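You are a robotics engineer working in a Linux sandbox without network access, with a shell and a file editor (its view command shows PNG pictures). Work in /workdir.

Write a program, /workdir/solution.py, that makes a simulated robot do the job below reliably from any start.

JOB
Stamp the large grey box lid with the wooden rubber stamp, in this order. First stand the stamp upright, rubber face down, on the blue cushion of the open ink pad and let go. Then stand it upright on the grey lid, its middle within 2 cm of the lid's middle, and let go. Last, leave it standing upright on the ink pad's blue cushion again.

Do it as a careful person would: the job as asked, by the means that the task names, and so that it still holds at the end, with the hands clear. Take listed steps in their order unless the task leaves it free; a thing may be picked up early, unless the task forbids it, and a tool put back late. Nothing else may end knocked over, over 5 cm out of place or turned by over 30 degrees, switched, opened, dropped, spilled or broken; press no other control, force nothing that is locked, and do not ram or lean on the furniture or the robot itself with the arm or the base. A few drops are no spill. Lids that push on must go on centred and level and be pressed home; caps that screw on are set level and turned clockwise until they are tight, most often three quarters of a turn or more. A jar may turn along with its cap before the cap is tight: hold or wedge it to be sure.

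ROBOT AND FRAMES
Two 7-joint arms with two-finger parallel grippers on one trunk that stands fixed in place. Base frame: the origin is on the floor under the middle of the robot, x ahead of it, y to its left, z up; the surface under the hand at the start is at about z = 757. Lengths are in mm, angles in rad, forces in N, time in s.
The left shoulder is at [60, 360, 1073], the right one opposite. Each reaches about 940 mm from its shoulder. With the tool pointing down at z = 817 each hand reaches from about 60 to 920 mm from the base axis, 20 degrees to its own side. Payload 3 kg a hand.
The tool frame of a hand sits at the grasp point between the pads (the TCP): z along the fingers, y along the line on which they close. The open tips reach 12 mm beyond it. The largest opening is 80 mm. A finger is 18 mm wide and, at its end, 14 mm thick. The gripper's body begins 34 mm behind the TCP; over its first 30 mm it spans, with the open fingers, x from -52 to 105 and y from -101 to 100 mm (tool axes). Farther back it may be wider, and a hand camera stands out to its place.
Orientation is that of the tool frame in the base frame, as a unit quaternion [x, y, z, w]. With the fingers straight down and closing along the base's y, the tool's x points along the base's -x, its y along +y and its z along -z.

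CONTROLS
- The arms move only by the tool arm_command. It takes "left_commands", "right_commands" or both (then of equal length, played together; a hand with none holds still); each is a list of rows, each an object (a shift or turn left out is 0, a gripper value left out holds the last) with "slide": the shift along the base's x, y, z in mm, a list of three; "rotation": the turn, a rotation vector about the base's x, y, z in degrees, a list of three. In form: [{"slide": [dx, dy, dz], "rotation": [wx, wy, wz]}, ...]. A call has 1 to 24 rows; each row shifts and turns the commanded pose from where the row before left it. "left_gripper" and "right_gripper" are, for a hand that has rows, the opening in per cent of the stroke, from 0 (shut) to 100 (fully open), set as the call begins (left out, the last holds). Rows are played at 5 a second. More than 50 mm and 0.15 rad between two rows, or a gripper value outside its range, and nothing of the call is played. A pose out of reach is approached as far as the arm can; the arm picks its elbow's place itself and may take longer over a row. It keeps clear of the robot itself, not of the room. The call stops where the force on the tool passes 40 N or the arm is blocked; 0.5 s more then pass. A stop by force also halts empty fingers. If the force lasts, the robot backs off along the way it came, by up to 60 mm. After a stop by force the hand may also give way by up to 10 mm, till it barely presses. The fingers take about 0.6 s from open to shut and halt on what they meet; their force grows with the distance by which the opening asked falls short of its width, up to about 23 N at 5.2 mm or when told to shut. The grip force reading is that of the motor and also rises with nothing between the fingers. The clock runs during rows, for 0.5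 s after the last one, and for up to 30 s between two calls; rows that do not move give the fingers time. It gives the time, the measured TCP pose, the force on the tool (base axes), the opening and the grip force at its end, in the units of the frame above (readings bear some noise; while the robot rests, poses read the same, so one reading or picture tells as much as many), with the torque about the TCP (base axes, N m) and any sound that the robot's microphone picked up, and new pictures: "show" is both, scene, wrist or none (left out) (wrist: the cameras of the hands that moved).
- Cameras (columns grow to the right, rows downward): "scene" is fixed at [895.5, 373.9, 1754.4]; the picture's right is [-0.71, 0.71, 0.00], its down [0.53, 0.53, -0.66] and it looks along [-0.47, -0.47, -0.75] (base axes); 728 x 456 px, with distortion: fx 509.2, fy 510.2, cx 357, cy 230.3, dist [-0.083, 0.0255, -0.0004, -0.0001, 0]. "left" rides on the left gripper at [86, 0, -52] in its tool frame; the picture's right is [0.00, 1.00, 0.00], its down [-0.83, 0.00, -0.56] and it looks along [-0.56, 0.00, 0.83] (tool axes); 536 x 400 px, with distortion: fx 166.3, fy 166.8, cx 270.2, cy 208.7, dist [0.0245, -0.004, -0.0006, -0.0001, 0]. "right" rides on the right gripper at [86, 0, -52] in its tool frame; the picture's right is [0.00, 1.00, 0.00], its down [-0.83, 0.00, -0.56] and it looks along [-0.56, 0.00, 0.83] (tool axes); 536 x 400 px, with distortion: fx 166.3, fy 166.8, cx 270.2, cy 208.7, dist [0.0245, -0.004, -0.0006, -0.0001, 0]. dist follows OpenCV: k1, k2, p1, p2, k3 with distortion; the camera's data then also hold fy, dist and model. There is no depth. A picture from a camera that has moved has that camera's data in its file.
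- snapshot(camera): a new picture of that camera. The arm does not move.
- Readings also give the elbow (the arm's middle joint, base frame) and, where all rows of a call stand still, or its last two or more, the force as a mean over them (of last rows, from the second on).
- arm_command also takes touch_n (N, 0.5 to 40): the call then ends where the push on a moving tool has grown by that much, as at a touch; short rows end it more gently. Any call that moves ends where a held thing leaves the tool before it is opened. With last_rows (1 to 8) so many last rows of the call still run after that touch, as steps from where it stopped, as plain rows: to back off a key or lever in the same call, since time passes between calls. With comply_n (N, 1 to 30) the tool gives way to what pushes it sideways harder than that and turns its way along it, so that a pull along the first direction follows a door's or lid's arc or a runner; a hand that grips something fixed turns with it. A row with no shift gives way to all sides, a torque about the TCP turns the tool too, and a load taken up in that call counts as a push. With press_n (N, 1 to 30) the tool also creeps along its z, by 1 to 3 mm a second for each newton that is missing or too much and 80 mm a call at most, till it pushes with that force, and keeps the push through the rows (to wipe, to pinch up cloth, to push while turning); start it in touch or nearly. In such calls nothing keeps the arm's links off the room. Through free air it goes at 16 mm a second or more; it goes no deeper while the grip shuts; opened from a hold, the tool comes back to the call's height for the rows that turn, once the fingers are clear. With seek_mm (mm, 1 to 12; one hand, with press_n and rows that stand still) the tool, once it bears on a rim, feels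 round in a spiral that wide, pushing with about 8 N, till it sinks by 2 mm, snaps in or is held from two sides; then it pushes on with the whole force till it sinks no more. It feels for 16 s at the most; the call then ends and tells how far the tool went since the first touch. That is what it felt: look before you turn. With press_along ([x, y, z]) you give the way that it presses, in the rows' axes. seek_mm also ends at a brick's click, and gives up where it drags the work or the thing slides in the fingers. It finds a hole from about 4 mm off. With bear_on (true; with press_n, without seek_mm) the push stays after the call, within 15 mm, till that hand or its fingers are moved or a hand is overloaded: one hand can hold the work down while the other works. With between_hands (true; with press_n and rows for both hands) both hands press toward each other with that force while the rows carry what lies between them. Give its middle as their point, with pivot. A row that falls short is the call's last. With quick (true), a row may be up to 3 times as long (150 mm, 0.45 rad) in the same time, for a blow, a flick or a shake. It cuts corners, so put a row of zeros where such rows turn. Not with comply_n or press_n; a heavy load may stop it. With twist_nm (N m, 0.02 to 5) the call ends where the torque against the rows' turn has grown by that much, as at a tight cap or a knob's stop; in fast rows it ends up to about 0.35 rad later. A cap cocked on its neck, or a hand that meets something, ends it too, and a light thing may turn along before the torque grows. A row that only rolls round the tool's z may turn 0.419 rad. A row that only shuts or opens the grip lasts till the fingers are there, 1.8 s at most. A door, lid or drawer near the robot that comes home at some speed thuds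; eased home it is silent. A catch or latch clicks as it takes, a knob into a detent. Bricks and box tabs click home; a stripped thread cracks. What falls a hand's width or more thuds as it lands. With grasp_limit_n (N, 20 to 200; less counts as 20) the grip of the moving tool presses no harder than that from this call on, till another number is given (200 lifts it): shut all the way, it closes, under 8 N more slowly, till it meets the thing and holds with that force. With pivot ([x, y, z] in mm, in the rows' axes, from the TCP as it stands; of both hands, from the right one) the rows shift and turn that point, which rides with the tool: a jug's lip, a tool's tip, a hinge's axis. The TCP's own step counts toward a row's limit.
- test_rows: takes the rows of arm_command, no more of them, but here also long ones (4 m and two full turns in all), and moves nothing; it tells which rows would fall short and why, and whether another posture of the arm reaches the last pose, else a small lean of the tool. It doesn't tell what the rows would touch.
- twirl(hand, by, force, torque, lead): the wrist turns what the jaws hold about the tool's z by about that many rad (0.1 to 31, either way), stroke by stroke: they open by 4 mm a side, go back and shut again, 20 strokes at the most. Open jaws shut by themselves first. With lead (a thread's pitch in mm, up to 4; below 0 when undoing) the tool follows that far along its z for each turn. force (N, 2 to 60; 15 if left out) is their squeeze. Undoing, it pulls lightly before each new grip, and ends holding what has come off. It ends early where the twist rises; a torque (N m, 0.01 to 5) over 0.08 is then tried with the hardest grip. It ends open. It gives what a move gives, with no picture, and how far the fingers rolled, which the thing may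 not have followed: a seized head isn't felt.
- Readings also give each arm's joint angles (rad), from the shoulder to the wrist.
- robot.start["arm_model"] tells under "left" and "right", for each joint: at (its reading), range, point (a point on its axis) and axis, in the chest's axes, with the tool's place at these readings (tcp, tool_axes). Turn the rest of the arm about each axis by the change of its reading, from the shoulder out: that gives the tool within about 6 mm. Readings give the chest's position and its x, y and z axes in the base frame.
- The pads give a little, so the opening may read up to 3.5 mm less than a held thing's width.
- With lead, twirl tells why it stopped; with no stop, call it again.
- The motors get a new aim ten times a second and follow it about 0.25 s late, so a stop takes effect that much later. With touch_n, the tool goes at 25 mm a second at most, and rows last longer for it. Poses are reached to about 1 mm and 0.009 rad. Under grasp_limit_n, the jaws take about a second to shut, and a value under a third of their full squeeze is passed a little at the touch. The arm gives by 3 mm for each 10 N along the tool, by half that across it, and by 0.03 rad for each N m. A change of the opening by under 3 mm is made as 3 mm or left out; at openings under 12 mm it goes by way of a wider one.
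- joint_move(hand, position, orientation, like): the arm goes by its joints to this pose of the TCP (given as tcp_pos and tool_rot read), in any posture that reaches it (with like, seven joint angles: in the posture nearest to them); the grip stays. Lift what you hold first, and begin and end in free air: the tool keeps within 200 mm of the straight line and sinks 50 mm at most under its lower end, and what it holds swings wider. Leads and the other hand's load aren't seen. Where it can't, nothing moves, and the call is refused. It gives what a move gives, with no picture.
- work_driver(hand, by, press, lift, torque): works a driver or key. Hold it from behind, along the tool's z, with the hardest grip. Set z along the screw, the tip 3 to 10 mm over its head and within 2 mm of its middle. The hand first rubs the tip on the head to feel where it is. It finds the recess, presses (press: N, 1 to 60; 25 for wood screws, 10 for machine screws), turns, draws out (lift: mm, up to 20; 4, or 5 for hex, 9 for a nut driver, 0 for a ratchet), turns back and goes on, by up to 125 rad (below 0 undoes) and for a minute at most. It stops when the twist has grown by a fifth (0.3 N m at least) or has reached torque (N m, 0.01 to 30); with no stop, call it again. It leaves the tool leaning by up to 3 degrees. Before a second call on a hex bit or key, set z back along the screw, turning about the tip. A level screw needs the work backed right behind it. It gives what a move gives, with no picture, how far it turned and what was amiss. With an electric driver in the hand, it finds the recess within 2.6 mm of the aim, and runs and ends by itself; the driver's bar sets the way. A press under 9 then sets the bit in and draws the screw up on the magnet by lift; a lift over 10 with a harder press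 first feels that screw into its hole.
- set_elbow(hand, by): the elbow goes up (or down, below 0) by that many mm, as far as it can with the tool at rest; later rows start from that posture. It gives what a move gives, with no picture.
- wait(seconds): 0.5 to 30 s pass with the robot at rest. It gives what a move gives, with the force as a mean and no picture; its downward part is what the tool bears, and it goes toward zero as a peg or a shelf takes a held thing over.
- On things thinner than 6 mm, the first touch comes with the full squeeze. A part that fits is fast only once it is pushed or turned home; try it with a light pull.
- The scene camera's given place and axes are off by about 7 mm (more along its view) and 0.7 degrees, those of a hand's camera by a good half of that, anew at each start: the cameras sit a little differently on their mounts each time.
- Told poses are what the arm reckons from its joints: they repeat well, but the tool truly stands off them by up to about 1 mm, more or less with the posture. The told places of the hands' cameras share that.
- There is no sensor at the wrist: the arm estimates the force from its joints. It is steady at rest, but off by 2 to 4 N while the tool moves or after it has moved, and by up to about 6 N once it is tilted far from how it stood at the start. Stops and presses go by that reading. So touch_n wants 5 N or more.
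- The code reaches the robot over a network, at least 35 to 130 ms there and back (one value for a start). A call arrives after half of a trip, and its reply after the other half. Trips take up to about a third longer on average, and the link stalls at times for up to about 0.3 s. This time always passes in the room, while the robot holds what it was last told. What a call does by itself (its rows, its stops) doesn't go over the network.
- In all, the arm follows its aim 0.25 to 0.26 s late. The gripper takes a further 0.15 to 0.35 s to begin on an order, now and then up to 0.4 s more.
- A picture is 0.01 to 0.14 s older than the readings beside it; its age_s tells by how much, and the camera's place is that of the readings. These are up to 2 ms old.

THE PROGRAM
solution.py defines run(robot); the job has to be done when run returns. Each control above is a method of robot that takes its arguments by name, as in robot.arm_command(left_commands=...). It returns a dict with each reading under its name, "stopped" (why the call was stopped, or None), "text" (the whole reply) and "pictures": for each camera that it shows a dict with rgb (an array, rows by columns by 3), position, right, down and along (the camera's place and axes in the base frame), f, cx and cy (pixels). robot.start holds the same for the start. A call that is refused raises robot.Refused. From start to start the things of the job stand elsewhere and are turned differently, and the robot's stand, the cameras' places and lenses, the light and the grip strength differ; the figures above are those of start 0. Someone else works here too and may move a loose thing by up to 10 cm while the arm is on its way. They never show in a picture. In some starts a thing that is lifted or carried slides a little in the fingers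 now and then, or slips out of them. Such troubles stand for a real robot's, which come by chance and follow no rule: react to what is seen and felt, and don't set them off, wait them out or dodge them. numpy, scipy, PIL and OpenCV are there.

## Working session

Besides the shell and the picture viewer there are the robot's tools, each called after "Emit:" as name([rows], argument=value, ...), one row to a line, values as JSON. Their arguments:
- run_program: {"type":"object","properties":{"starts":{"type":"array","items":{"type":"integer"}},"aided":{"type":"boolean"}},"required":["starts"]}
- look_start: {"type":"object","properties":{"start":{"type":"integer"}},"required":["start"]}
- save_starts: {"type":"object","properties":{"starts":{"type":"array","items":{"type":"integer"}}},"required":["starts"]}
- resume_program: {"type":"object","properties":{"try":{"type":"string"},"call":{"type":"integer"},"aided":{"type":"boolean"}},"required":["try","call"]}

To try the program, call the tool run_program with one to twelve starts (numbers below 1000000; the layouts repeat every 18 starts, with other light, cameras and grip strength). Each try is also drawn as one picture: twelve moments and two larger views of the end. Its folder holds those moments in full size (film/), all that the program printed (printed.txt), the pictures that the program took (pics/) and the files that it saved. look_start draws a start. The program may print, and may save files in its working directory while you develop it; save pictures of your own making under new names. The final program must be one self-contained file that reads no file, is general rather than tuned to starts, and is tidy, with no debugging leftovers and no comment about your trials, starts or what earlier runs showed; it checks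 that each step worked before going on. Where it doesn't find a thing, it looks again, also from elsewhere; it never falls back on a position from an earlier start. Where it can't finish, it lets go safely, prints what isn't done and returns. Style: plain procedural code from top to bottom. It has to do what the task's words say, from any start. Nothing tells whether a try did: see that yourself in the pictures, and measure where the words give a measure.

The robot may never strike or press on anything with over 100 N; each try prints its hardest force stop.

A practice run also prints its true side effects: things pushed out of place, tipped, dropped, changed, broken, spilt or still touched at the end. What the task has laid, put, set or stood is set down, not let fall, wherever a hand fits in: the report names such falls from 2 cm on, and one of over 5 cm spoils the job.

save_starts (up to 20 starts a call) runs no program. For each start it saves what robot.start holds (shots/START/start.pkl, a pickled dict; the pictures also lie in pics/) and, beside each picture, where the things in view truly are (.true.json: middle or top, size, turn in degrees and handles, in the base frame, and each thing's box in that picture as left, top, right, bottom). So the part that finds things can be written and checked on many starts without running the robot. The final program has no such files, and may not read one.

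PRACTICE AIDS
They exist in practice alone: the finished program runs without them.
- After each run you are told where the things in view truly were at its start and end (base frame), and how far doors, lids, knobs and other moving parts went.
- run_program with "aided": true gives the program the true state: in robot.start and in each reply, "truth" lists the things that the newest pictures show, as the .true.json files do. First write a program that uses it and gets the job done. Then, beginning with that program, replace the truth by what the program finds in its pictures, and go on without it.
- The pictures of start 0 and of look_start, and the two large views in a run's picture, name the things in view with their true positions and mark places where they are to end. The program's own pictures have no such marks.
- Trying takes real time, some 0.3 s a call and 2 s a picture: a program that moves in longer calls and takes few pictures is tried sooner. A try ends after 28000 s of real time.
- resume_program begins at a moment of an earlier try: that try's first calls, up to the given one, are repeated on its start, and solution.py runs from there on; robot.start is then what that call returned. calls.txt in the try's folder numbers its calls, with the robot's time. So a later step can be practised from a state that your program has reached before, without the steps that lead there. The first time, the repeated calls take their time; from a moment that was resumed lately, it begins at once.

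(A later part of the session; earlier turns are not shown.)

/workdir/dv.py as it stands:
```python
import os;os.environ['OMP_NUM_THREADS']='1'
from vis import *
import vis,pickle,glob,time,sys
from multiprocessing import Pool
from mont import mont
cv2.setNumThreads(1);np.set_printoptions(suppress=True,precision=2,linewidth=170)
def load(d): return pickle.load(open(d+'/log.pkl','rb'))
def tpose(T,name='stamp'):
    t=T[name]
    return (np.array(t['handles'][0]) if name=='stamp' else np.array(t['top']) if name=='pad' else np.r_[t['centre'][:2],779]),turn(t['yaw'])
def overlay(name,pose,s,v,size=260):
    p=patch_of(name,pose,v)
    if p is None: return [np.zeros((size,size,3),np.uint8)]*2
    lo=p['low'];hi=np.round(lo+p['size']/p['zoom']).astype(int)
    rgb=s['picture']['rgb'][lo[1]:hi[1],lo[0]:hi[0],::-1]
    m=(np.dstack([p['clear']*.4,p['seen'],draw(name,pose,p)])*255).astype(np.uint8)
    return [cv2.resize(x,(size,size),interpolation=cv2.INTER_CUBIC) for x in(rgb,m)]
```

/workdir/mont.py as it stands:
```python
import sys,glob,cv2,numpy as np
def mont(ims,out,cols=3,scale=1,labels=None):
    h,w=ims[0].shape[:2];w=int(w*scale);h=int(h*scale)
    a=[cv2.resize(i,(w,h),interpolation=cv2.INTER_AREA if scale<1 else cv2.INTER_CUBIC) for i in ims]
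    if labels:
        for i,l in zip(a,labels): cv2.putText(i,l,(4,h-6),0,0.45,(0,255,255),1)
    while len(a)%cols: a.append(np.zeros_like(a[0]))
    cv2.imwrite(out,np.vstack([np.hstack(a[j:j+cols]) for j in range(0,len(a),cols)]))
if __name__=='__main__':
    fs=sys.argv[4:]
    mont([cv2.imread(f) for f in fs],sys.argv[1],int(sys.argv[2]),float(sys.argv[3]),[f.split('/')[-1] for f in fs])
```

View /workdir/runs/009_start101/film.png

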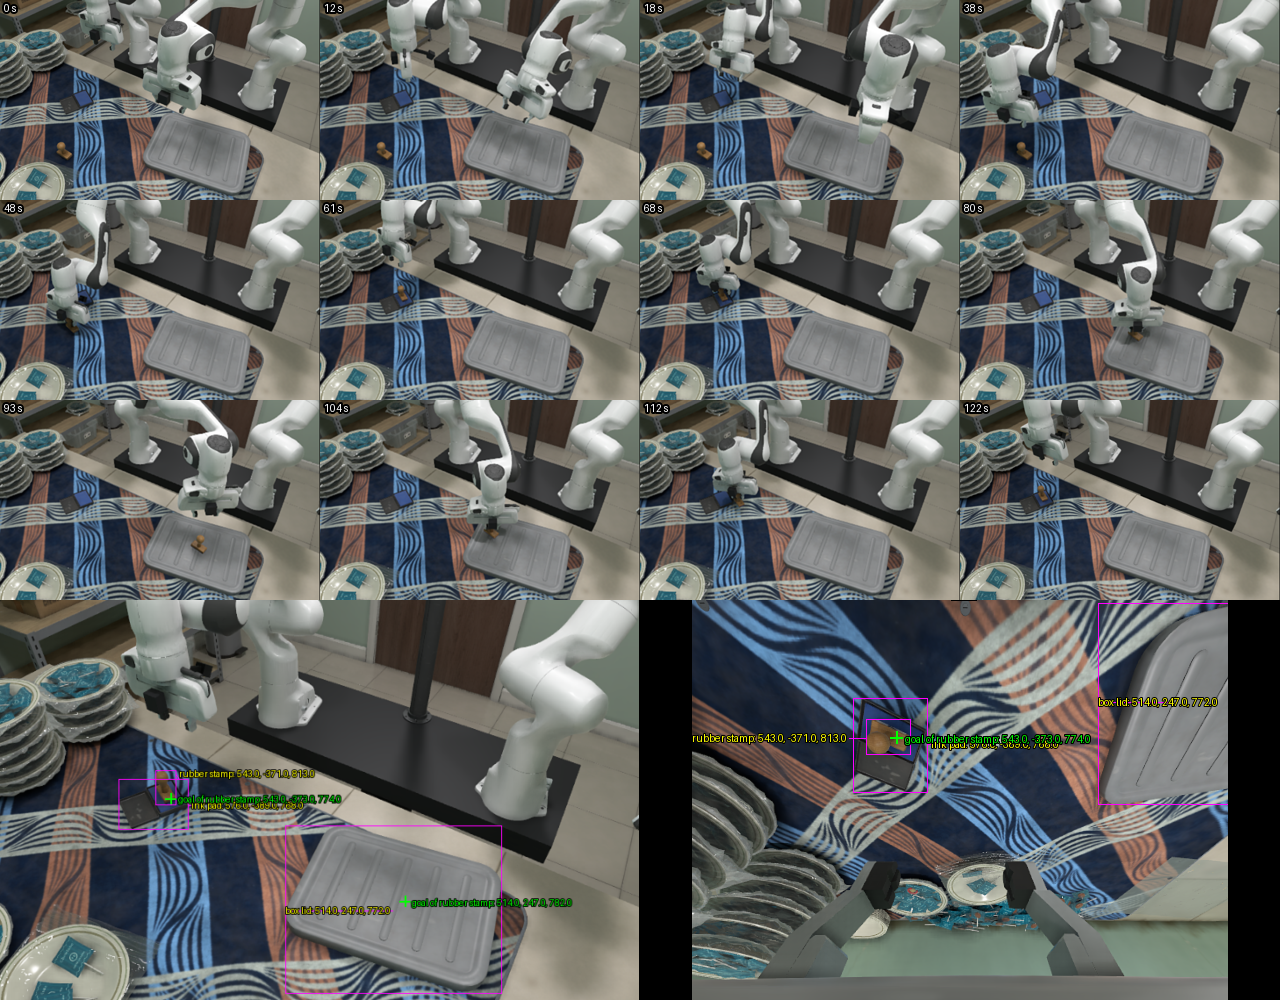

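```bash
cd /workdir && cat > d1.py <<'E'
from dv import *
ims=[];lab=[]
for d,ts in (('runs/008_start17',(47,48)),('runs/008_start17',(69,70)),('runs/008_start17',(98,103)),('runs/008_start0',(97,101))):
  for s in load(d):
    if s['hand']=='right' and ts[0]<s['readings']['clock']<ts[1]: ims.append(s['picture']['rgb'][...,::-1].copy());lab.append('%s %.0f'%(d,s['readings']['clock']))
mont(ims,'pics/d1.png',3,1,lab)
E
python3 d1.py; ls runs/009_start101/film
```

```text
00_0s.png
01_12s.png
02_18s.png
03_38s.png
04_48s.png
05_61s.png
06_68s.png
07_80s.png
08_93s.png
09_104s.png
10_112s.png
11_122s.png
```

View /workdir/pics/d1.png

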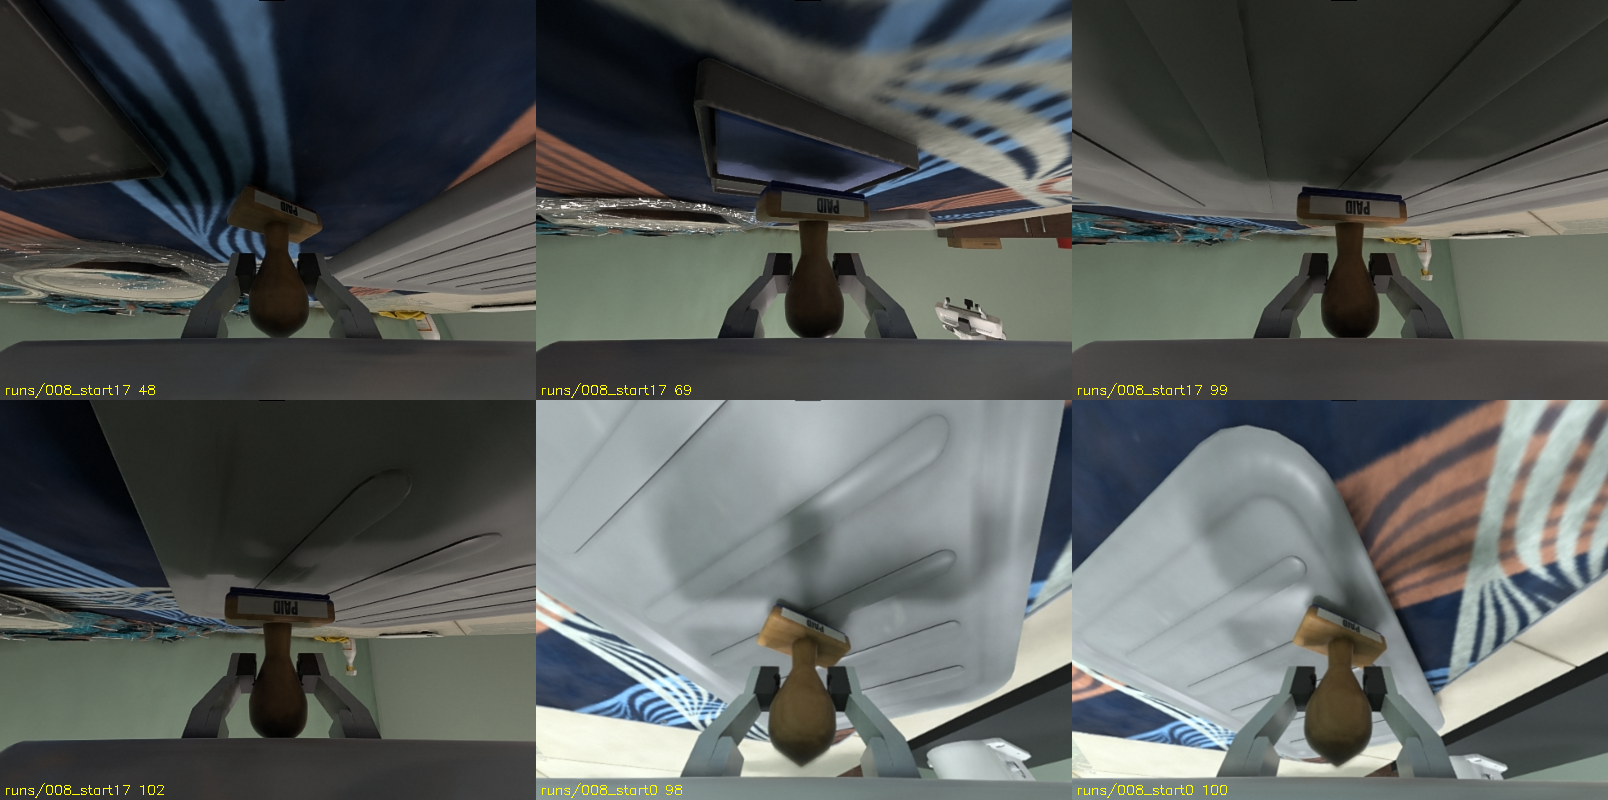

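```bash
cd /workdir && ls && cat mk.sh && wc -l src/*.py solution.py && cat src/a_head.py src/b_shapes.py src/c_camera.py
```

```text
aided1.py
aided2.py
cal.py
d1.py
d2.py
dbg2.py
dbg3.py
dbg4.py
dbg5.py
dbg_lid.py
dev_tail.py
dv.py
ev1.py
ev2.py
ev3.py
ev4.py
exp_head.py
mk.sh
mont.py
pics
runs
shape.py
shape2.py
shots
solution.py
src
start0
stats.py
tab.py
tab2.py
v1_final.py
vis.py
#!/bin/sh
# mk.sh [extra dev files] : builds solution.py (final when no extras)
cd /workdir; cat src/[a-g]_*.py > vis.py; cat vis.py "$@" > solution.py; python3 -c "import solution"
   52 src/a_head.py
  100 src/b_shapes.py
  191 src/c_camera.py
  192 src/d_find.py
  134 src/e_move.py
  158 src/f_plan.py
  140 src/g_main.py
  967 solution.py
 1934 total
"""Ink the rubber stamp, stamp the middle of the grey lid, and stand the stamp back on the pad.

Lengths are in mm and angles in degrees. The pose of a thing or of a tool is a
pair (position, Rotation) in the base frame. The stamp's origin is the middle of
its knob, the pad's the middle of its cushion, the lid's the middle of its face.
A stance is a tool pose as six numbers: x, y, z, heading, lean and side lean,
where a lean above 0 points the fingers along the heading and lowers the camera.
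"""
from itertools import combinations, product

import cv2
import numpy as np
from scipy.optimize import least_squares
from scipy.spatial.transform import Rotation

# The robot.
HANDS = ("left", "right")
OTHER = {"left": "right", "right": "left"}
SIDE = {"left": 1, "right": -1}
SHOULDER = {"left": np.array([60.0, 360, 1073]), "right": np.array([60.0, -360, 1073])}
ARM_LENGTH, WRIST_OFFSET, WRIST_BACK = 718.5, 88.0, 207.0
FULL_OPENING = 80.0
FINGERS_DOWN = Rotation.from_quat([0, 1, 0, 0])
UP = np.array([0.0, 0, 1])

# The table and the things. Other goods stand beyond CLUTTER_X and to the right of CLUTTER_Y.
CLOTH_Z = 760.0
TABLE_X, TABLE_Y = (280, 1080), (-640, 640)
CLUTTER_X, CLUTTER_Y = 900.0, -520.0
CUSHION_HALF, CUSHION_HEIGHT = np.array([50.0, 31]), 14.0
CASE_HALF = np.array([55.0, 36])
LID_HALF, LID_CORNER, LID_HEIGHT = np.array([200.0, 150]), 42.0, 19.0
KNOB_HEIGHT = 61.0

# Stances high over the table: to set out from, to watch the other hand from, and to survey from.
READY = {"left": (560, 200, 1080, 0, 0, 0), "right": (560, -250, 1060, 0, 0, 0)}
WATCH = {"left": (450, 600, 1090, -60, 25, 0), "right": (420, -620, 1110, 55, 25, 0)}
SURVEY = {"left": [READY["left"], (650, 180, 1060, 45, 5, 0), (540, 220, 1000, -15, 25, 0),
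                   (600, 330, 1060, -70, 5, 0)],
          "right": [READY["right"], (600, -220, 1040, -45, 5, 0), (560, -260, 970, 10, 25, 0),
                    (600, -370, 1040, 70, 5, 0)]}
TRAVEL_Z = 950.0

# Ways to take the stamp: how far below the knob's middle, how far short of it, the opening, and a cost.
GRIPS = [(13, 0, 60, 0), (0, 0, 44, 15), (0, 6, 40, 30), (31, 0, 30, 40)]
LEANS = (-54, -46, -38, -28, -15, 0, 10, 20, 28, 36, 42, 46, 50)
RELEASE_OPENING = 60.0
CARRY_GAP = 12.0
LID_TOLERANCE = 17.0
TRIES = 10


# ---------------------------------------------------------------- shapes

def box(xs, ys, zs):
    return np.array(list(product(xs, ys, zs)), float)


def rounded_slab(half, corner, heights):
    """Outline points of a rectangle with round corners, at each of the heights."""
    arc = np.radians([0, 22.5, 45, 67.5, 90])
    quarter = np.c_[np.cos(arc), np.sin(arc)] * corner + half - corner
    return np.array([[sx * x, sy * y, z] for x, y in quarter
                     for sx, sy, z in product((-1, 1), (-1, 1), heights)])


def lathe(profile):
    """Points of a turned body, from (height, radius) pairs."""
    around = np.radians(np.arange(0, 360, 22.5))
    return np.array([[r * np.cos(a), r * np.sin(a), z] for z, r in profile for a in around])


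FOOT = -KNOB_HEIGHT * UP
RUBBER = box((-29, 29), (-13.5, 13.5), (0, 7)) + FOOT
BLOCK = rounded_slab(np.array([30, 14.3]), 3, (7, 15.3)) + FOOT
LABEL = box((-25.2, 25.2), (-14.3,), (6.5, 13.7)) + FOOT
NECK = lathe([(15.3, 8.9), (34, 5.7)]) + FOOT
KNOB = lathe([(34, 5.7), (52, 12.1), (58, 14.5), (64, 14.7), (70, 12.3), (74, 6), (75.2, 1)]) + FOOT
STAMP = np.vstack([RUBBER, BLOCK, KNOB])
CUSHION = box((-CUSHION_HALF[0], CUSHION_HALF[0]), (-CUSHION_HALF[1], CUSHION_HALF[1]), (0,))
LID = rounded_slab(LID_HALF, LID_CORNER, (-11, 4))
HAND_BODY = box((-22, 22), (-101, 101), (-34, -100))
HAND_BOX = box((-52, -22), (-25, 25), (-44, -100))
HAND_CAMERA = np.vstack([box((x,), (-22, 22), (z,)) for x, z in ((74, -62), (97, -47), (108, -64), (87, -80))])
HAND_WRIST = box((-52, 52), (-52, 52), (-100, -290))


def fingers(opening):
    """The corner points of the two fingers in the tool frame."""
    inner = opening / 2
    one = np.vstack([box((-9, 9), (inner, inner + 14), (12,)),
                     box((-11, 11), (inner, inner + 30), (-34,))])
    return [one, one * [1, -1, 1]]


def placed(pose, points):
    return pose[0] + pose[1].apply(points)


def local(pose, points):
    return pose[1].inv().apply(points - pose[0])


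def carried(pose, start, end):
    """Where a pose gets to when it rides on something that goes from start to end."""
    return placed(end, local(start, pose[0])), end[1] * start[1].inv() * pose[1]


def apart(one, other, points):
    """The farthest that any of a thing's points moves between two poses."""
    return np.linalg.norm(placed(one, points) - placed(other, points), axis=-1).max()


def turn(degrees):
    return Rotation.from_rotvec(np.multiply.outer(degrees, UP), degrees=True)


def bearing(vector):
    return np.degrees(np.arctan2(vector[..., 1], vector[..., 0]))


def wrap(angle):
    return (angle + 180) % 360 - 180


def yaw_of(pose):
    return bearing(pose[1].apply([1, 0, 0]))


def tilt_of(pose):
    return np.degrees(np.arccos(np.clip(pose[1].apply(UP)[2], -1, 1)))


def outside(points, half, corner=0.0):
    """How far points lie outside a rectangle with round corners; below 0 inside."""
    over = np.abs(points[..., :2]) - half + corner
    return np.linalg.norm(np.maximum(over, 0), axis=-1) + np.minimum(over.max(-1), 0) - corner


def ground(job, points, margin=0.0):
    """The height of what lies under the points (cloth, pad or lid), widened by a margin."""
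    points = np.atleast_2d(points)
    on_pad, on_lid = local(job["pad"], points), local(job["lid"], points)
    case = outside(on_pad, CASE_HALF) < margin
    cushion = outside(on_pad, CUSHION_HALF) < -margin
    cover = outside(on_pad - [0, 2 * CASE_HALF[1], 0], CASE_HALF) < margin
    off_lid = outside(on_lid, LID_HALF, LID_CORNER)
    return job["cloth"] + np.select(
        [off_lid < -30 - margin, off_lid < margin, cushion, case, cover],
        [LID_HEIGHT, LID_HEIGHT + 4.5, CUSHION_HEIGHT, CUSHION_HEIGHT + 2, 6])


# ---------------------------------------------------------------- cameras

def camera_of(picture, mount):
    """A picture's camera, corrected by the mount's shift and turn (in its own axes)."""
    axes = np.array([picture["right"], picture["down"], picture["along"]], float)
    return {"eye": np.array(picture["position"]) + mount[:3] @ axes,
            "axes": Rotation.from_rotvec(mount[3:], degrees=True).as_matrix() @ axes,
            "lens": np.array([[picture["f"], 0, picture["cx"]],
                              [0, picture.get("fy", picture["f"]), picture["cy"]], [0, 0, 1]]),
            "dist": np.array(picture.get("dist", np.zeros(5)), float),
            "size": np.array(picture["rgb"].shape[1::-1])}


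def depth_in(view, points):
    return (points - view["eye"]) @ view["axes"][2]


def project(view, points):
    """Pixels of points. Beyond the picture's corners the distortion is held constant."""
    seen = (points - view["eye"]) @ view["axes"].T
    flat = seen[..., :2] / np.maximum(seen[..., 2:], 2.0)
    focal, centre = np.diag(view["lens"])[:2], view["lens"][:2, 2]
    r2 = np.minimum((flat ** 2).sum(-1, keepdims=True), 0.3 * ((view["size"] / focal) ** 2).sum())
    k1, k2, p1, p2, k3 = view["dist"]
    skew = np.array([p2, p1])
    gain = 1 + r2 * (k1 + r2 * (k2 + r2 * k3)) + 2 * (np.clip(flat, -2, 2) @ skew)[..., None]
    return (flat * gain + r2 * skew) * focal + centre


def to_plane(view, pixels, height):
    flat = cv2.undistortPoints(pixels.reshape(-1, 1, 2), view["lens"], view["dist"])[:, 0]
    rays = np.c_[flat, np.ones(len(flat))] @ view["axes"]
    return view["eye"] + rays * (height - view["eye"][2]) / rays[:, 2:]


def fill_hull(canvas, pixels, value):
    hull = cv2.convexHull(np.round(np.clip(pixels, -2e4, 2e4) * 16).astype(np.int32))
    cv2.fillConvexPoly(canvas, hull, value, shift=4)


def tool_of(readings, hand):
    return np.array(readings[hand + "_tcp_pos"], float), Rotation.from_quat(readings[hand + "_tool_rot"])


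def clear_of_robot(view, seeing_hand, readings):
    """1 for each pixel that the robot's own hands and arms don't cover."""
    clear = np.ones(view["size"][::-1], np.uint8)
    joint = box((-65, 65), (-65, 65), (-65, 65))
    for hand in HANDS:
        tool = tool_of(readings, hand)
        parts = [placed(tool, part) for part in fingers(readings[hand + "_grip_width"]) + [HAND_BODY]]
        if hand != seeing_hand:
            elbow = joint + readings[hand + "_elbow"]
            parts += [placed(tool, part) for part in (HAND_BOX, HAND_CAMERA, HAND_WRIST)]
            parts += [np.vstack([elbow, joint + end]) for end in (SHOULDER[hand], placed(tool, -WRIST_BACK * UP))]
        for part in parts:
            depth = depth_in(view, part)
            if depth.min() > 0 or (hand == seeing_hand and depth.max() > 0):
                fill_hull(clear, project(view, part), 0)
    return cv2.erode(clear, np.ones((3, 3), np.uint8)).astype(np.float32)


def ramp(value, zero, one):
    return np.clip((value - zero) / (one - zero), 0, 1)


def tints_of(rgb):
    """For each pixel, how much redder than green and how much greener than blue it is (as logarithms)."""
    return -np.diff(np.log(cv2.GaussianBlur(rgb.astype(np.float32), (0, 0), 0.7) + 4))


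def colour_maps(rgb, cast):
    """For each thing, how much each pixel has its colour, and how far that pixel can be trusted.

    In a deep shadow the wood loses its colour, and the cushion is as dark a blue as the cloth.
    """
    redder, yellower = np.moveaxis(tints_of(rgb) - np.float32(cast), -1, 0)
    blue = cv2.GaussianBlur(rgb[..., 2].astype(np.float32), (0, 0), 0.7) + 4
    light = blue / np.percentile(blue[::4, ::4], 90)
    colourful = np.hypot(redder, yellower)
    wood = np.minimum.reduce([ramp(yellower, 0.16, 0.26), ramp(redder, -0.03, 0.03),
                              ramp(yellower - 0.7 * redder, 0.01, 0.08), ramp(yellower - 1.8 * redder, 0.37, 0.27)])
    lit_cushion = np.minimum.reduce([ramp(-yellower, 0.22, 0.36), ramp(light, 0.35, 0.6),
                                     ramp(0.7 * redder - yellower, 0.10, 0.18)])
    cushion = np.maximum(lit_cushion, ramp(-yellower, 0.40, 0.48))
    colours = {"stamp": wood, "pad": cushion,
               "lid": ramp(colourful, 0.085, 0.04) * ramp(light, 0.15, 0.3),
               "cover": ramp(colourful, 0.15, 0.08) * ramp(light, 0.8, 0.5)}
    dark_brown = (1 - wood) * ramp(yellower + redder, -0.05, 0.05) * ramp(light, 0.3, 0.2)
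    dark_blue = (1 - cushion) * ramp(-yellower, 0.15, 0.25) * ramp(light, 0.7, 0.5)
    beside_stamp = 1 - cv2.dilate(wood, np.ones((5, 5), np.uint8))
    trust = {"stamp": 1 - 0.9 * dark_brown, "pad": (1 - 0.93 * dark_blue) * beside_stamp, "lid": beside_stamp}
    return colours, trust


def view_of(job, shot):
    """Everything that is needed to measure in a shot: its camera, colours and clear pixels."""
    view = camera_of(shot["picture"], job["mounts"][shot["hand"]])
    view["colours"], view["trust"] = colour_maps(shot["picture"]["rgb"], job["casts"][shot["hand"]])
    view["clear"] = clear_of_robot(view, shot["hand"], shot["readings"])
    return view


def table_grid(step, height):
    x, y = np.meshgrid(np.arange(*TABLE_X, step, dtype=float), np.arange(*TABLE_Y, step, dtype=float))
    return np.stack([x, y, np.full_like(x, height)], -1)


def from_above(view, image, grid):
    """An image laid out on a table grid, and how many clear pixels span each cell."""
    pixels = project(view, grid).astype(np.float32)
    along_y, along_x = np.gradient(pixels, axis=(0, 1))
    detail = np.sqrt(np.abs(along_x[..., 0] * along_y[..., 1] - along_x[..., 1] * along_y[..., 0]))
    clear = cv2.remap(view["clear"], pixels, None, cv2.INTER_NEAREST) * (depth_in(view, grid) > 20)
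    return cv2.remap(image.astype(np.float32), pixels, None, cv2.INTER_LINEAR), detail * clear


def balance_colours(job, shots):
    """Find each camera's colour cast: the commonest pale tint on the table is the lid's grey."""
    grid = table_grid(6, job["cloth"])[25:-25, 30:-20]
    edges = np.linspace(-0.2, 0.2, 81)
    counts = {hand: np.zeros((80, 80)) for hand in HANDS}
    for shot in shots:
        tints, detail = from_above(view_of(job, shot), tints_of(shot["picture"]["rgb"]), grid)
        counts[shot["hand"]] += np.histogram2d(*tints[detail > 0].T, bins=(edges, edges))[0]
    for hand, count in counts.items():
        if count.any():
            peak = np.unravel_index(cv2.GaussianBlur(count, (0, 0), 1.5).argmax(), count.shape)
            job["casts"][hand] = (edges[:-1] + edges[1:])[list(peak)] / 2


def match_cloth(job, shots, levels):
    """Pixels that show the same spot of the cloth's pattern, for each pair of shots."""
    step = 2
    grid = table_grid(step, job["cloth"])
    views = [view_of(job, shot) for shot in shots]
    tops, usable = [], []
    for shot, view in zip(shots, views):
        top, detail = from_above(view, cv2.cvtColor(shot["picture"]["rgb"], cv2.COLOR_RGB2GRAY), grid)
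        top = np.log(top + 20)
        top = cv2.GaussianBlur(top, (0, 0), 1) - cv2.GaussianBlur(top, (0, 0), 8)
        top /= np.sqrt(cv2.GaussianBlur(top * top, (0, 0), 10)) + 0.05
        tops.append(np.clip(128 + 50 * top, 0, 255).astype(np.uint8))
        usable.append(cv2.erode((detail > 0.5).astype(np.uint8), np.ones((25, 25), np.uint8)))
    matches = []
    for i, j in combinations(range(len(shots)), 2):
        first = cv2.goodFeaturesToTrack(tops[i], 80, 0.15, 10, mask=usable[i] & usable[j], blockSize=15)
        if first is None:
            continue
        second, found, error = cv2.calcOpticalFlowPyrLK(tops[i], tops[j], first, None,
                                                        winSize=(25, 25), maxLevel=levels)
        good = (found[:, 0] > 0) & (error[:, 0] < 14)
        if good.sum() >= 3:
            spots = [grid[0, 0] + step * np.c_[cells[good, 0], np.zeros(good.sum())] for cells in (first, second)]
            matches.append((i, j, project(views[i], spots[0]), project(views[j], spots[1])))
    return matches


def calibrate(job, shots):
    """Find how the cameras sit on their mounts, so that all shots agree about the cloth.

    Returns whether they then do.
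    """
    spread = np.r_[np.tile([4, 4, 7, 0.4, 0.4, 0.4], 2), 0.3]

    def adopt(scaled):
        values = scaled * spread
        job["mounts"] = dict(zip(HANDS, values[:-1].reshape(-1, 6)))
        job["cloth"] = CLOTH_Z + values[-1]

    def gaps(scaled):
        adopt(scaled)
        views = [camera_of(shot["picture"], job["mounts"][shot["hand"]]) for shot in shots]
        return np.concatenate([(to_plane(views[i], a, job["cloth"]) - to_plane(views[j], b, job["cloth"]))[:, :2]
                               for i, j, a, b in matches]).ravel()

    def misfit(scaled, tolerance):
        gap = gaps(scaled) / tolerance
        return np.r_[0.5 * np.sign(gap) * np.sqrt(np.log1p(gap ** 2)), scaled]

    best = np.zeros(len(spread))
    for levels, tolerance in ((2, 3.0), (1, 1.0)):
        adopt(best)
        matches = match_cloth(job, shots, levels)
        if not matches:
            return False
        best = least_squares(misfit, best, args=(tolerance,), max_nfev=20).x
    left_over = np.abs(gaps(best))
    return len(left_over) > 300 and np.median(left_over) < 1.0
```

```bash
cd /workdir && cat src/d_find.py src/e_move.py
```

```text
# ---------------------------------------------------------------- finding the things

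LOOSELY = (10, 10, 10, 8, 8, 15)


def parts_of(name, eye):
    """A thing's convex parts from far to near, each with whether it has the thing's colour."""
    if name != "stamp":
        return [(CUSHION if name == "pad" else LID, True)]
    block = [(BLOCK, True)] + ([(LABEL, False)] if eye[1] < LABEL[0, 1] else [])
    parts = [[(RUBBER, False)], block, [(NECK, True), (KNOB, True)]]
    return sum(parts if eye[2] > RUBBER[:, 2].max() else parts[::-1], [])


def patch_of(name, pose, view):
    """The piece of a view around a thing, shrunk to a handy size; None if it is out of view."""
    points = placed(pose, np.vstack([part for part, _ in parts_of(name, UP)]))
    if depth_in(view, points).max() < 20:
        return None
    pixels = np.clip(project(view, points), 0, view["size"])
    low, high = pixels.min(0), pixels.max(0)
    if (high - low).min() < 4:
        return None
    span = (high - low).max()
    low = np.maximum(low - 0.3 * span - 4, 0).astype(int)
    high = np.minimum(high + 0.3 * span + 4, view["size"]).astype(int)
    size = np.ceil((high - low) * min(1, 100 / span)).astype(int)
    window = np.s_[low[1]:high[1], low[0]:high[0]]
    clear = view["clear"][window] * view["trust"][name][window]
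    return {"view": view, "low": low, "size": size, "zoom": size / (high - low), "span": min(span, 100),
            "seen": cv2.resize(view["colours"][name][window], size, interpolation=cv2.INTER_AREA),
            "clear": cv2.resize(clear, size, interpolation=cv2.INTER_AREA)}


def draw(name, pose, patch):
    """How a thing at this pose would look in a patch."""
    fine = 4
    view = patch["view"]
    canvas = np.zeros(patch["size"][::-1] * fine, np.uint8)
    for part, coloured in parts_of(name, local(pose, view["eye"])):
        pixels = (project(view, placed(pose, part)) - patch["low"] + 0.5) * patch["zoom"] * fine - 0.5
        fill_hull(canvas, pixels, 255 if coloured else 0)
    return cv2.resize(canvas, patch["size"], interpolation=cv2.INTER_AREA).astype(np.float32) / 255


def patches_of(name, pose, views):
    return [patch for patch in (patch_of(name, pose, view) for view in views) if patch]


def agreement(name, pose, views):
    """From 0 to 1: how far the colour is seen inside the thing's outline and not just outside."""
    sums = np.zeros((2, 2))
    for patch in patches_of(name, pose, views):
        inside = draw(name, pose, patch)
        around = cv2.dilate(inside, np.ones((3, 3), np.uint8), iterations=2 + int(patch["span"] / 20)) - inside
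        for row, zone in zip(sums, (inside, around)):
            row += (zone * patch["clear"] * patch["seen"]).sum(), (zone * patch["clear"]).sum()
    inside, around = sums[:, 0] / (sums[:, 1] + 10)
    return inside - around


def nudged(pose, change):
    return pose[0] + change[:3], Rotation.from_rotvec(change[3:], degrees=True) * pose[1]


def fit(name, start, views, slack, blurs=(0.08, 0.03, 0.01)):
    """Move a thing's outline from a starting pose onto its colour in the views.

    slack tells how far it is expected to be off: shifts, then turns, along the base's axes.
    """
    slack = np.array(slack, float)
    free = np.flatnonzero(slack)
    probes = np.diag([3, 3, 3, 1, 1, 1] if name == "lid" else [0.7, 0.7, 0.7, 1.2, 1.2, 2])[free]
    change = np.zeros(6)

    def misfit(trial):
        pose = nudged(start, trial)
        images = [cv2.GaussianBlur((draw(name, pose, patch) - patch["seen"]) * patch["clear"],
                                   (0, 0), max(0.8, blur * patch["span"])).ravel() for patch in patches]
        return np.concatenate(images + [trial[free] / slack[free]])

    for blur in blurs:
        patches = patches_of(name, nudged(start, change), views)
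        now = misfit(change)
        for _ in range(8):
            slopes = np.array([(misfit(change + probe) - misfit(change - probe)) / 2 for probe in probes])
            step = np.linalg.solve(slopes @ slopes.T, -slopes @ now)
            step *= min(1, 15 / (np.abs(step).max() + 1e-9))
            after = misfit(change + step @ probes)
            if after @ after >= now @ now:
                break
            change, now = change + step @ probes, after
            if np.abs(step).max() < 0.3:
                break
    return nudged(start, change)


def merged_from_above(name, views, grid):
    """A colour map of the table from all views: 0.5 where seen, -0.5 where not, 0 where hidden."""
    total, weight = 0.0, 0.02
    for view in views:
        top, detail = from_above(view, view["colours"][name], grid)
        share = np.minimum(detail, 4) ** 2
        total, weight = total + (top - 0.5) * share, weight + share
    return (total / weight).astype(np.float32)


def with_cover_behind(pad, views):
    """The pad's pose, turned so that its open cover lies toward its own +y."""
    shares = []
    for way in (1, -1):
        points = placed(pad, box(range(-40, 41, 8), way * np.arange(56, 97, 8), (-10,)))
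        seen = weight = 1e-6
        for view in views:
            pixels = project(view, points).astype(np.float32)[None]
            depth = depth_in(view, points)
            clear = cv2.remap(view["clear"], pixels, None, cv2.INTER_NEAREST) * (depth > 20) * 1e4 / (depth ** 2 + 1e4)
            seen += (cv2.remap(view["colours"]["cover"], pixels, None, cv2.INTER_LINEAR) * clear).sum()
            weight += clear.sum()
        shares.append((seen + 0.2) / (weight + 0.5))
    return pad if shares[0] >= shares[1] else (pad[0], turn(180) * pad[1])


def find_flat(job, name, views):
    """Search the whole table for the pad's cushion or the lid; None if it isn't seen."""
    step, half, height = (2, CUSHION_HALF, CUSHION_HEIGHT) if name == "pad" else (5, LID_HALF, LID_HEIGHT)
    grid = table_grid(step, job["cloth"] + height)
    top = merged_from_above(name, views, grid)
    reach = int(np.linalg.norm(half) / step) + 7
    cells = box(range(-reach, reach + 1), range(-reach, reach + 1), (0,))[:, [1, 0, 2]] * step
    best_score, best = -np.inf, None
    for yaw in range(0, 180, 6):
        off = outside(turn(-yaw).apply(cells), half, LID_CORNER * (name == "lid")).reshape(2 * reach + 1, -1)
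        inside, around = off < 0, (off >= 0) & (off < 6 * step)
        score = cv2.filter2D(top, -1, inside / inside.sum() - around / around.sum(), borderType=cv2.BORDER_CONSTANT)
        if score.max() > best_score:
            best_score, best = score.max(), (grid.reshape(-1, 3)[score.argmax()], turn(yaw))
    pose = fit(name, best, views, (20, 20, 0, 0, 0, 10), blurs=(0.03, 0.01))
    if best_score < 0.3 or agreement(name, pose, views) < 0.45:
        return None
    return with_cover_behind(pose, views) if name == "pad" else pose


def follow_flat(job, name, views):
    """Note it if the pad or the lid has been moved. Returns whether it is seen where it is then noted."""
    fits = agreement(name, job[name], views)
    if fits > 0.7:
        found = fit(name, job[name], views, (10, 10, 0, 0, 0, 5), blurs=(0.03, 0.01))
    else:
        found = find_flat(job, name, views)
    if found and agreement(name, found, views) > max(0.6, fits + (0.15 if name == "pad" else 0.06)):
        job[name] = found
        return True
    return fits > 0.55


def resting(job, middle, rotation):
    """The stamp, turned thus, as it rests on whatever lies under its middle."""
    lowest = rotation.apply(STAMP)[:, 2].min()
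    knob = middle - rotation.apply(FOOT / 2)
    return np.r_[knob[:2], ground(job, middle)[0] - lowest], rotation


def refit_stamp(job, guess, views):
    """Measure the stamp near a guess. It is taken to stand squarely unless that fits clearly worse."""
    free = fit("stamp", guess, views, LOOSELY)
    if tilt_of(free) > 20:
        return free
    square = fit("stamp", resting(job, free[0], turn(yaw_of(free))), views, (20, 20, 0, 0, 0, 30))
    return free if agreement("stamp", free, views) > agreement("stamp", square, views) + 0.08 else square


def find_stamp(job, views):
    """Search the whole table for the stamp, standing or lying; None if it isn't seen."""
    grid = table_grid(3, job["cloth"] + 28)
    wood = sum(np.minimum(detail, 3) * top for top, detail in (from_above(v, v["colours"]["stamp"], grid) for v in views))
    wood = cv2.GaussianBlur(wood, (0, 0), 7) - cv2.GaussianBlur(wood, (0, 0), 21)
    ways_to_rest = [Rotation.identity()] + [Rotation.from_euler(axis, angle, degrees=True) for axis, angle in
                                            (("x", 90), ("x", -90), ("y", 108), ("y", -108))]
    for _ in range(3):
        spot = grid.reshape(-1, 3)[wood.argmax()]
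        wood[np.linalg.norm(grid - spot, axis=-1) < 70] = 0
        guesses = [fit("stamp", resting(job, spot, turn(yaw) * way), views, (30, 30, 0, 0, 0, 30), blurs=(0.12,))
                   for way in ways_to_rest for yaw in range(0, 360, 60)]
        guesses.sort(key=lambda pose: -agreement("stamp", pose, views))
        poses = [refit_stamp(job, guess, views) for guess in guesses[:5]]
        best = max(poses, key=lambda pose: agreement("stamp", pose, views))
        if agreement("stamp", best, views) > 0.55:
            return best
    return None


# ---------------------------------------------------------------- moving and looking

def tool_at(stance):
    return stance[..., :3], Rotation.from_euler("ZYX", stance[..., 3:] * [1, -1, 1], degrees=True) * FINGERS_DOWN


def easy_heading(hand, position):
    """The heading that lies in the middle of what the wrist can roll to at a position."""
    return bearing(position - SHOULDER[hand]) - 45 * SIDE[hand]


def stance_for(hand, tool):
    angles = (tool[1] * FINGERS_DOWN.inv()).as_euler("ZYX", degrees=True) * [1, -1, 1]
    middle = easy_heading(hand, tool[0])
    angles[..., 0] = middle + wrap(angles[..., 0] - middle)
    return np.concatenate([tool[0], angles], -1)


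def stance_now(job, hand):
    return stance_for(hand, tool_of(job["readings"], hand))


def shifted(stance, shift):
    return np.concatenate([stance[..., :3] + shift, stance[..., 3:]], -1)


def backed_off(stance, distance):
    return shifted(stance, -distance * tool_at(stance)[1].apply(UP))


def raised_to(stance, height):
    return shifted(stance, max(0, height - stance[2]) * UP)


def steps(start, end, length, angle=8.0):
    """Even steps from one stance to another, without the first."""
    change = np.subtract(end, start)
    count = np.ceil(max(1, np.linalg.norm(change[:3]) / length, np.abs(change[3:]).sum() / angle))
    return np.linspace(start, end, int(count) + 1)[1:]


def rows_along(stances):
    positions, rotations = tool_at(np.array(stances))
    turns = (rotations[1:] * rotations[:-1].inv()).as_rotvec(degrees=True)
    return [{"slide": slide.tolist(), "rotation": rotation.tolist()}
            for slide, rotation in zip(np.diff(positions, axis=0), turns)]


def move(job, hand, waypoints, step=45.0, **options):
    """Move a hand through stances. Returns whether it got to the last one."""
    stances = [stance_now(job, hand)]
    for waypoint in waypoints:
        stances.extend(steps(stances[-1], waypoint, step))
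    rows = rows_along(stances)
    for first in range(0, len(rows), 24):
        job["readings"] = job["robot"].arm_command(**{hand + "_commands": rows[first:first + 24]}, **options)
        if job["readings"]["stopped"]:
            break
    return np.abs(stance_now(job, hand) - stances[-1]).max() < 4


def set_opening(job, hand, opening):
    job["readings"] = job["robot"].arm_command(**{hand + "_commands": [{}],
                                                  hand + "_gripper": 100 * opening / FULL_OPENING})


def holds(job, hand):
    return 7 < job["readings"][hand + "_grip_width"] < 36 and job["readings"][hand + "_gripper_force"] > 8


def call_hand(job, hand):
    """Bring a hand over the table, after sending the other one aside to watch."""
    if job["hand"] != hand:
        move(job, OTHER[hand], [READY[OTHER[hand]], WATCH[OTHER[hand]]])
        move(job, hand, [READY[hand]])
        job["hand"] = hand


def shoot(job, hand):
    picture = job["robot"].snapshot(camera=hand)["pictures"][hand]
    return {"hand": hand, "picture": picture, "readings": job["readings"]}


def look(job, hand):
    return view_of(job, shoot(job, hand))


def look_closer(job, hand, spot):
    """Bring the watching hand nearer to a spot for one look."""
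    x, y = np.clip(spot[:2] + [0, 380 * SIDE[hand]], (450, -560), (700, 560))
    move(job, hand, [(x, y, WATCH[hand][2], -75 * SIDE[hand], 10, 0)])
    view = look(job, hand)
    move(job, hand, [WATCH[hand]])
    return view


def survey(job):
    """Look over the whole table with both hands, from other places if need be, till all three things are found."""
    for shift in ((0, 0, 0), (70, 30, -20), (-90, -30, 20)):
        for hand in sorted(HANDS, key=lambda hand: hand != job["hand"]):
            move(job, hand, [READY[hand]])
        job["hand"] = None
        shots = []
        for number, hand in product(range(4), HANDS):
            move(job, hand, [shifted(np.array(SURVEY[hand][number]), shift)])
            shots.append(shoot(job, hand))
        if not job["calibrated"]:
            job["calibrated"] = calibrate(job, shots)
            balance_colours(job, shots)
        views = [view_of(job, shot) for shot in shots]
        pad, lid = find_flat(job, "pad", views), find_flat(job, "lid", views)
        if pad and lid:
            job.update(pad=pad, lid=lid)
            job["stamp"] = find_stamp(job, views)
            if job["stamp"]:
                return True
    return False


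def take_stock(job, hand):
    """Draw the empty hand back and find where the things are now. Returns whether they are found."""
    back = backed_off(stance_now(job, hand), 70)
    move(job, hand, [back], step=25)
    views = [look(job, hand)]
    move(job, hand, [raised_to(back, TRAVEL_Z + 40)])
    views += [look(job, hand), look(job, OTHER[hand])]
    for name in ("pad", "lid"):
        follow_flat(job, name, views[1:])
    job["stamp"] = refit_stamp(job, job["stamp"], views[:2])
    if agreement("stamp", job["stamp"], views[1:2]) < 0.7:
        job["stamp"] = find_stamp(job, views[1:])
    return job["stamp"] is not None or survey(job)
```

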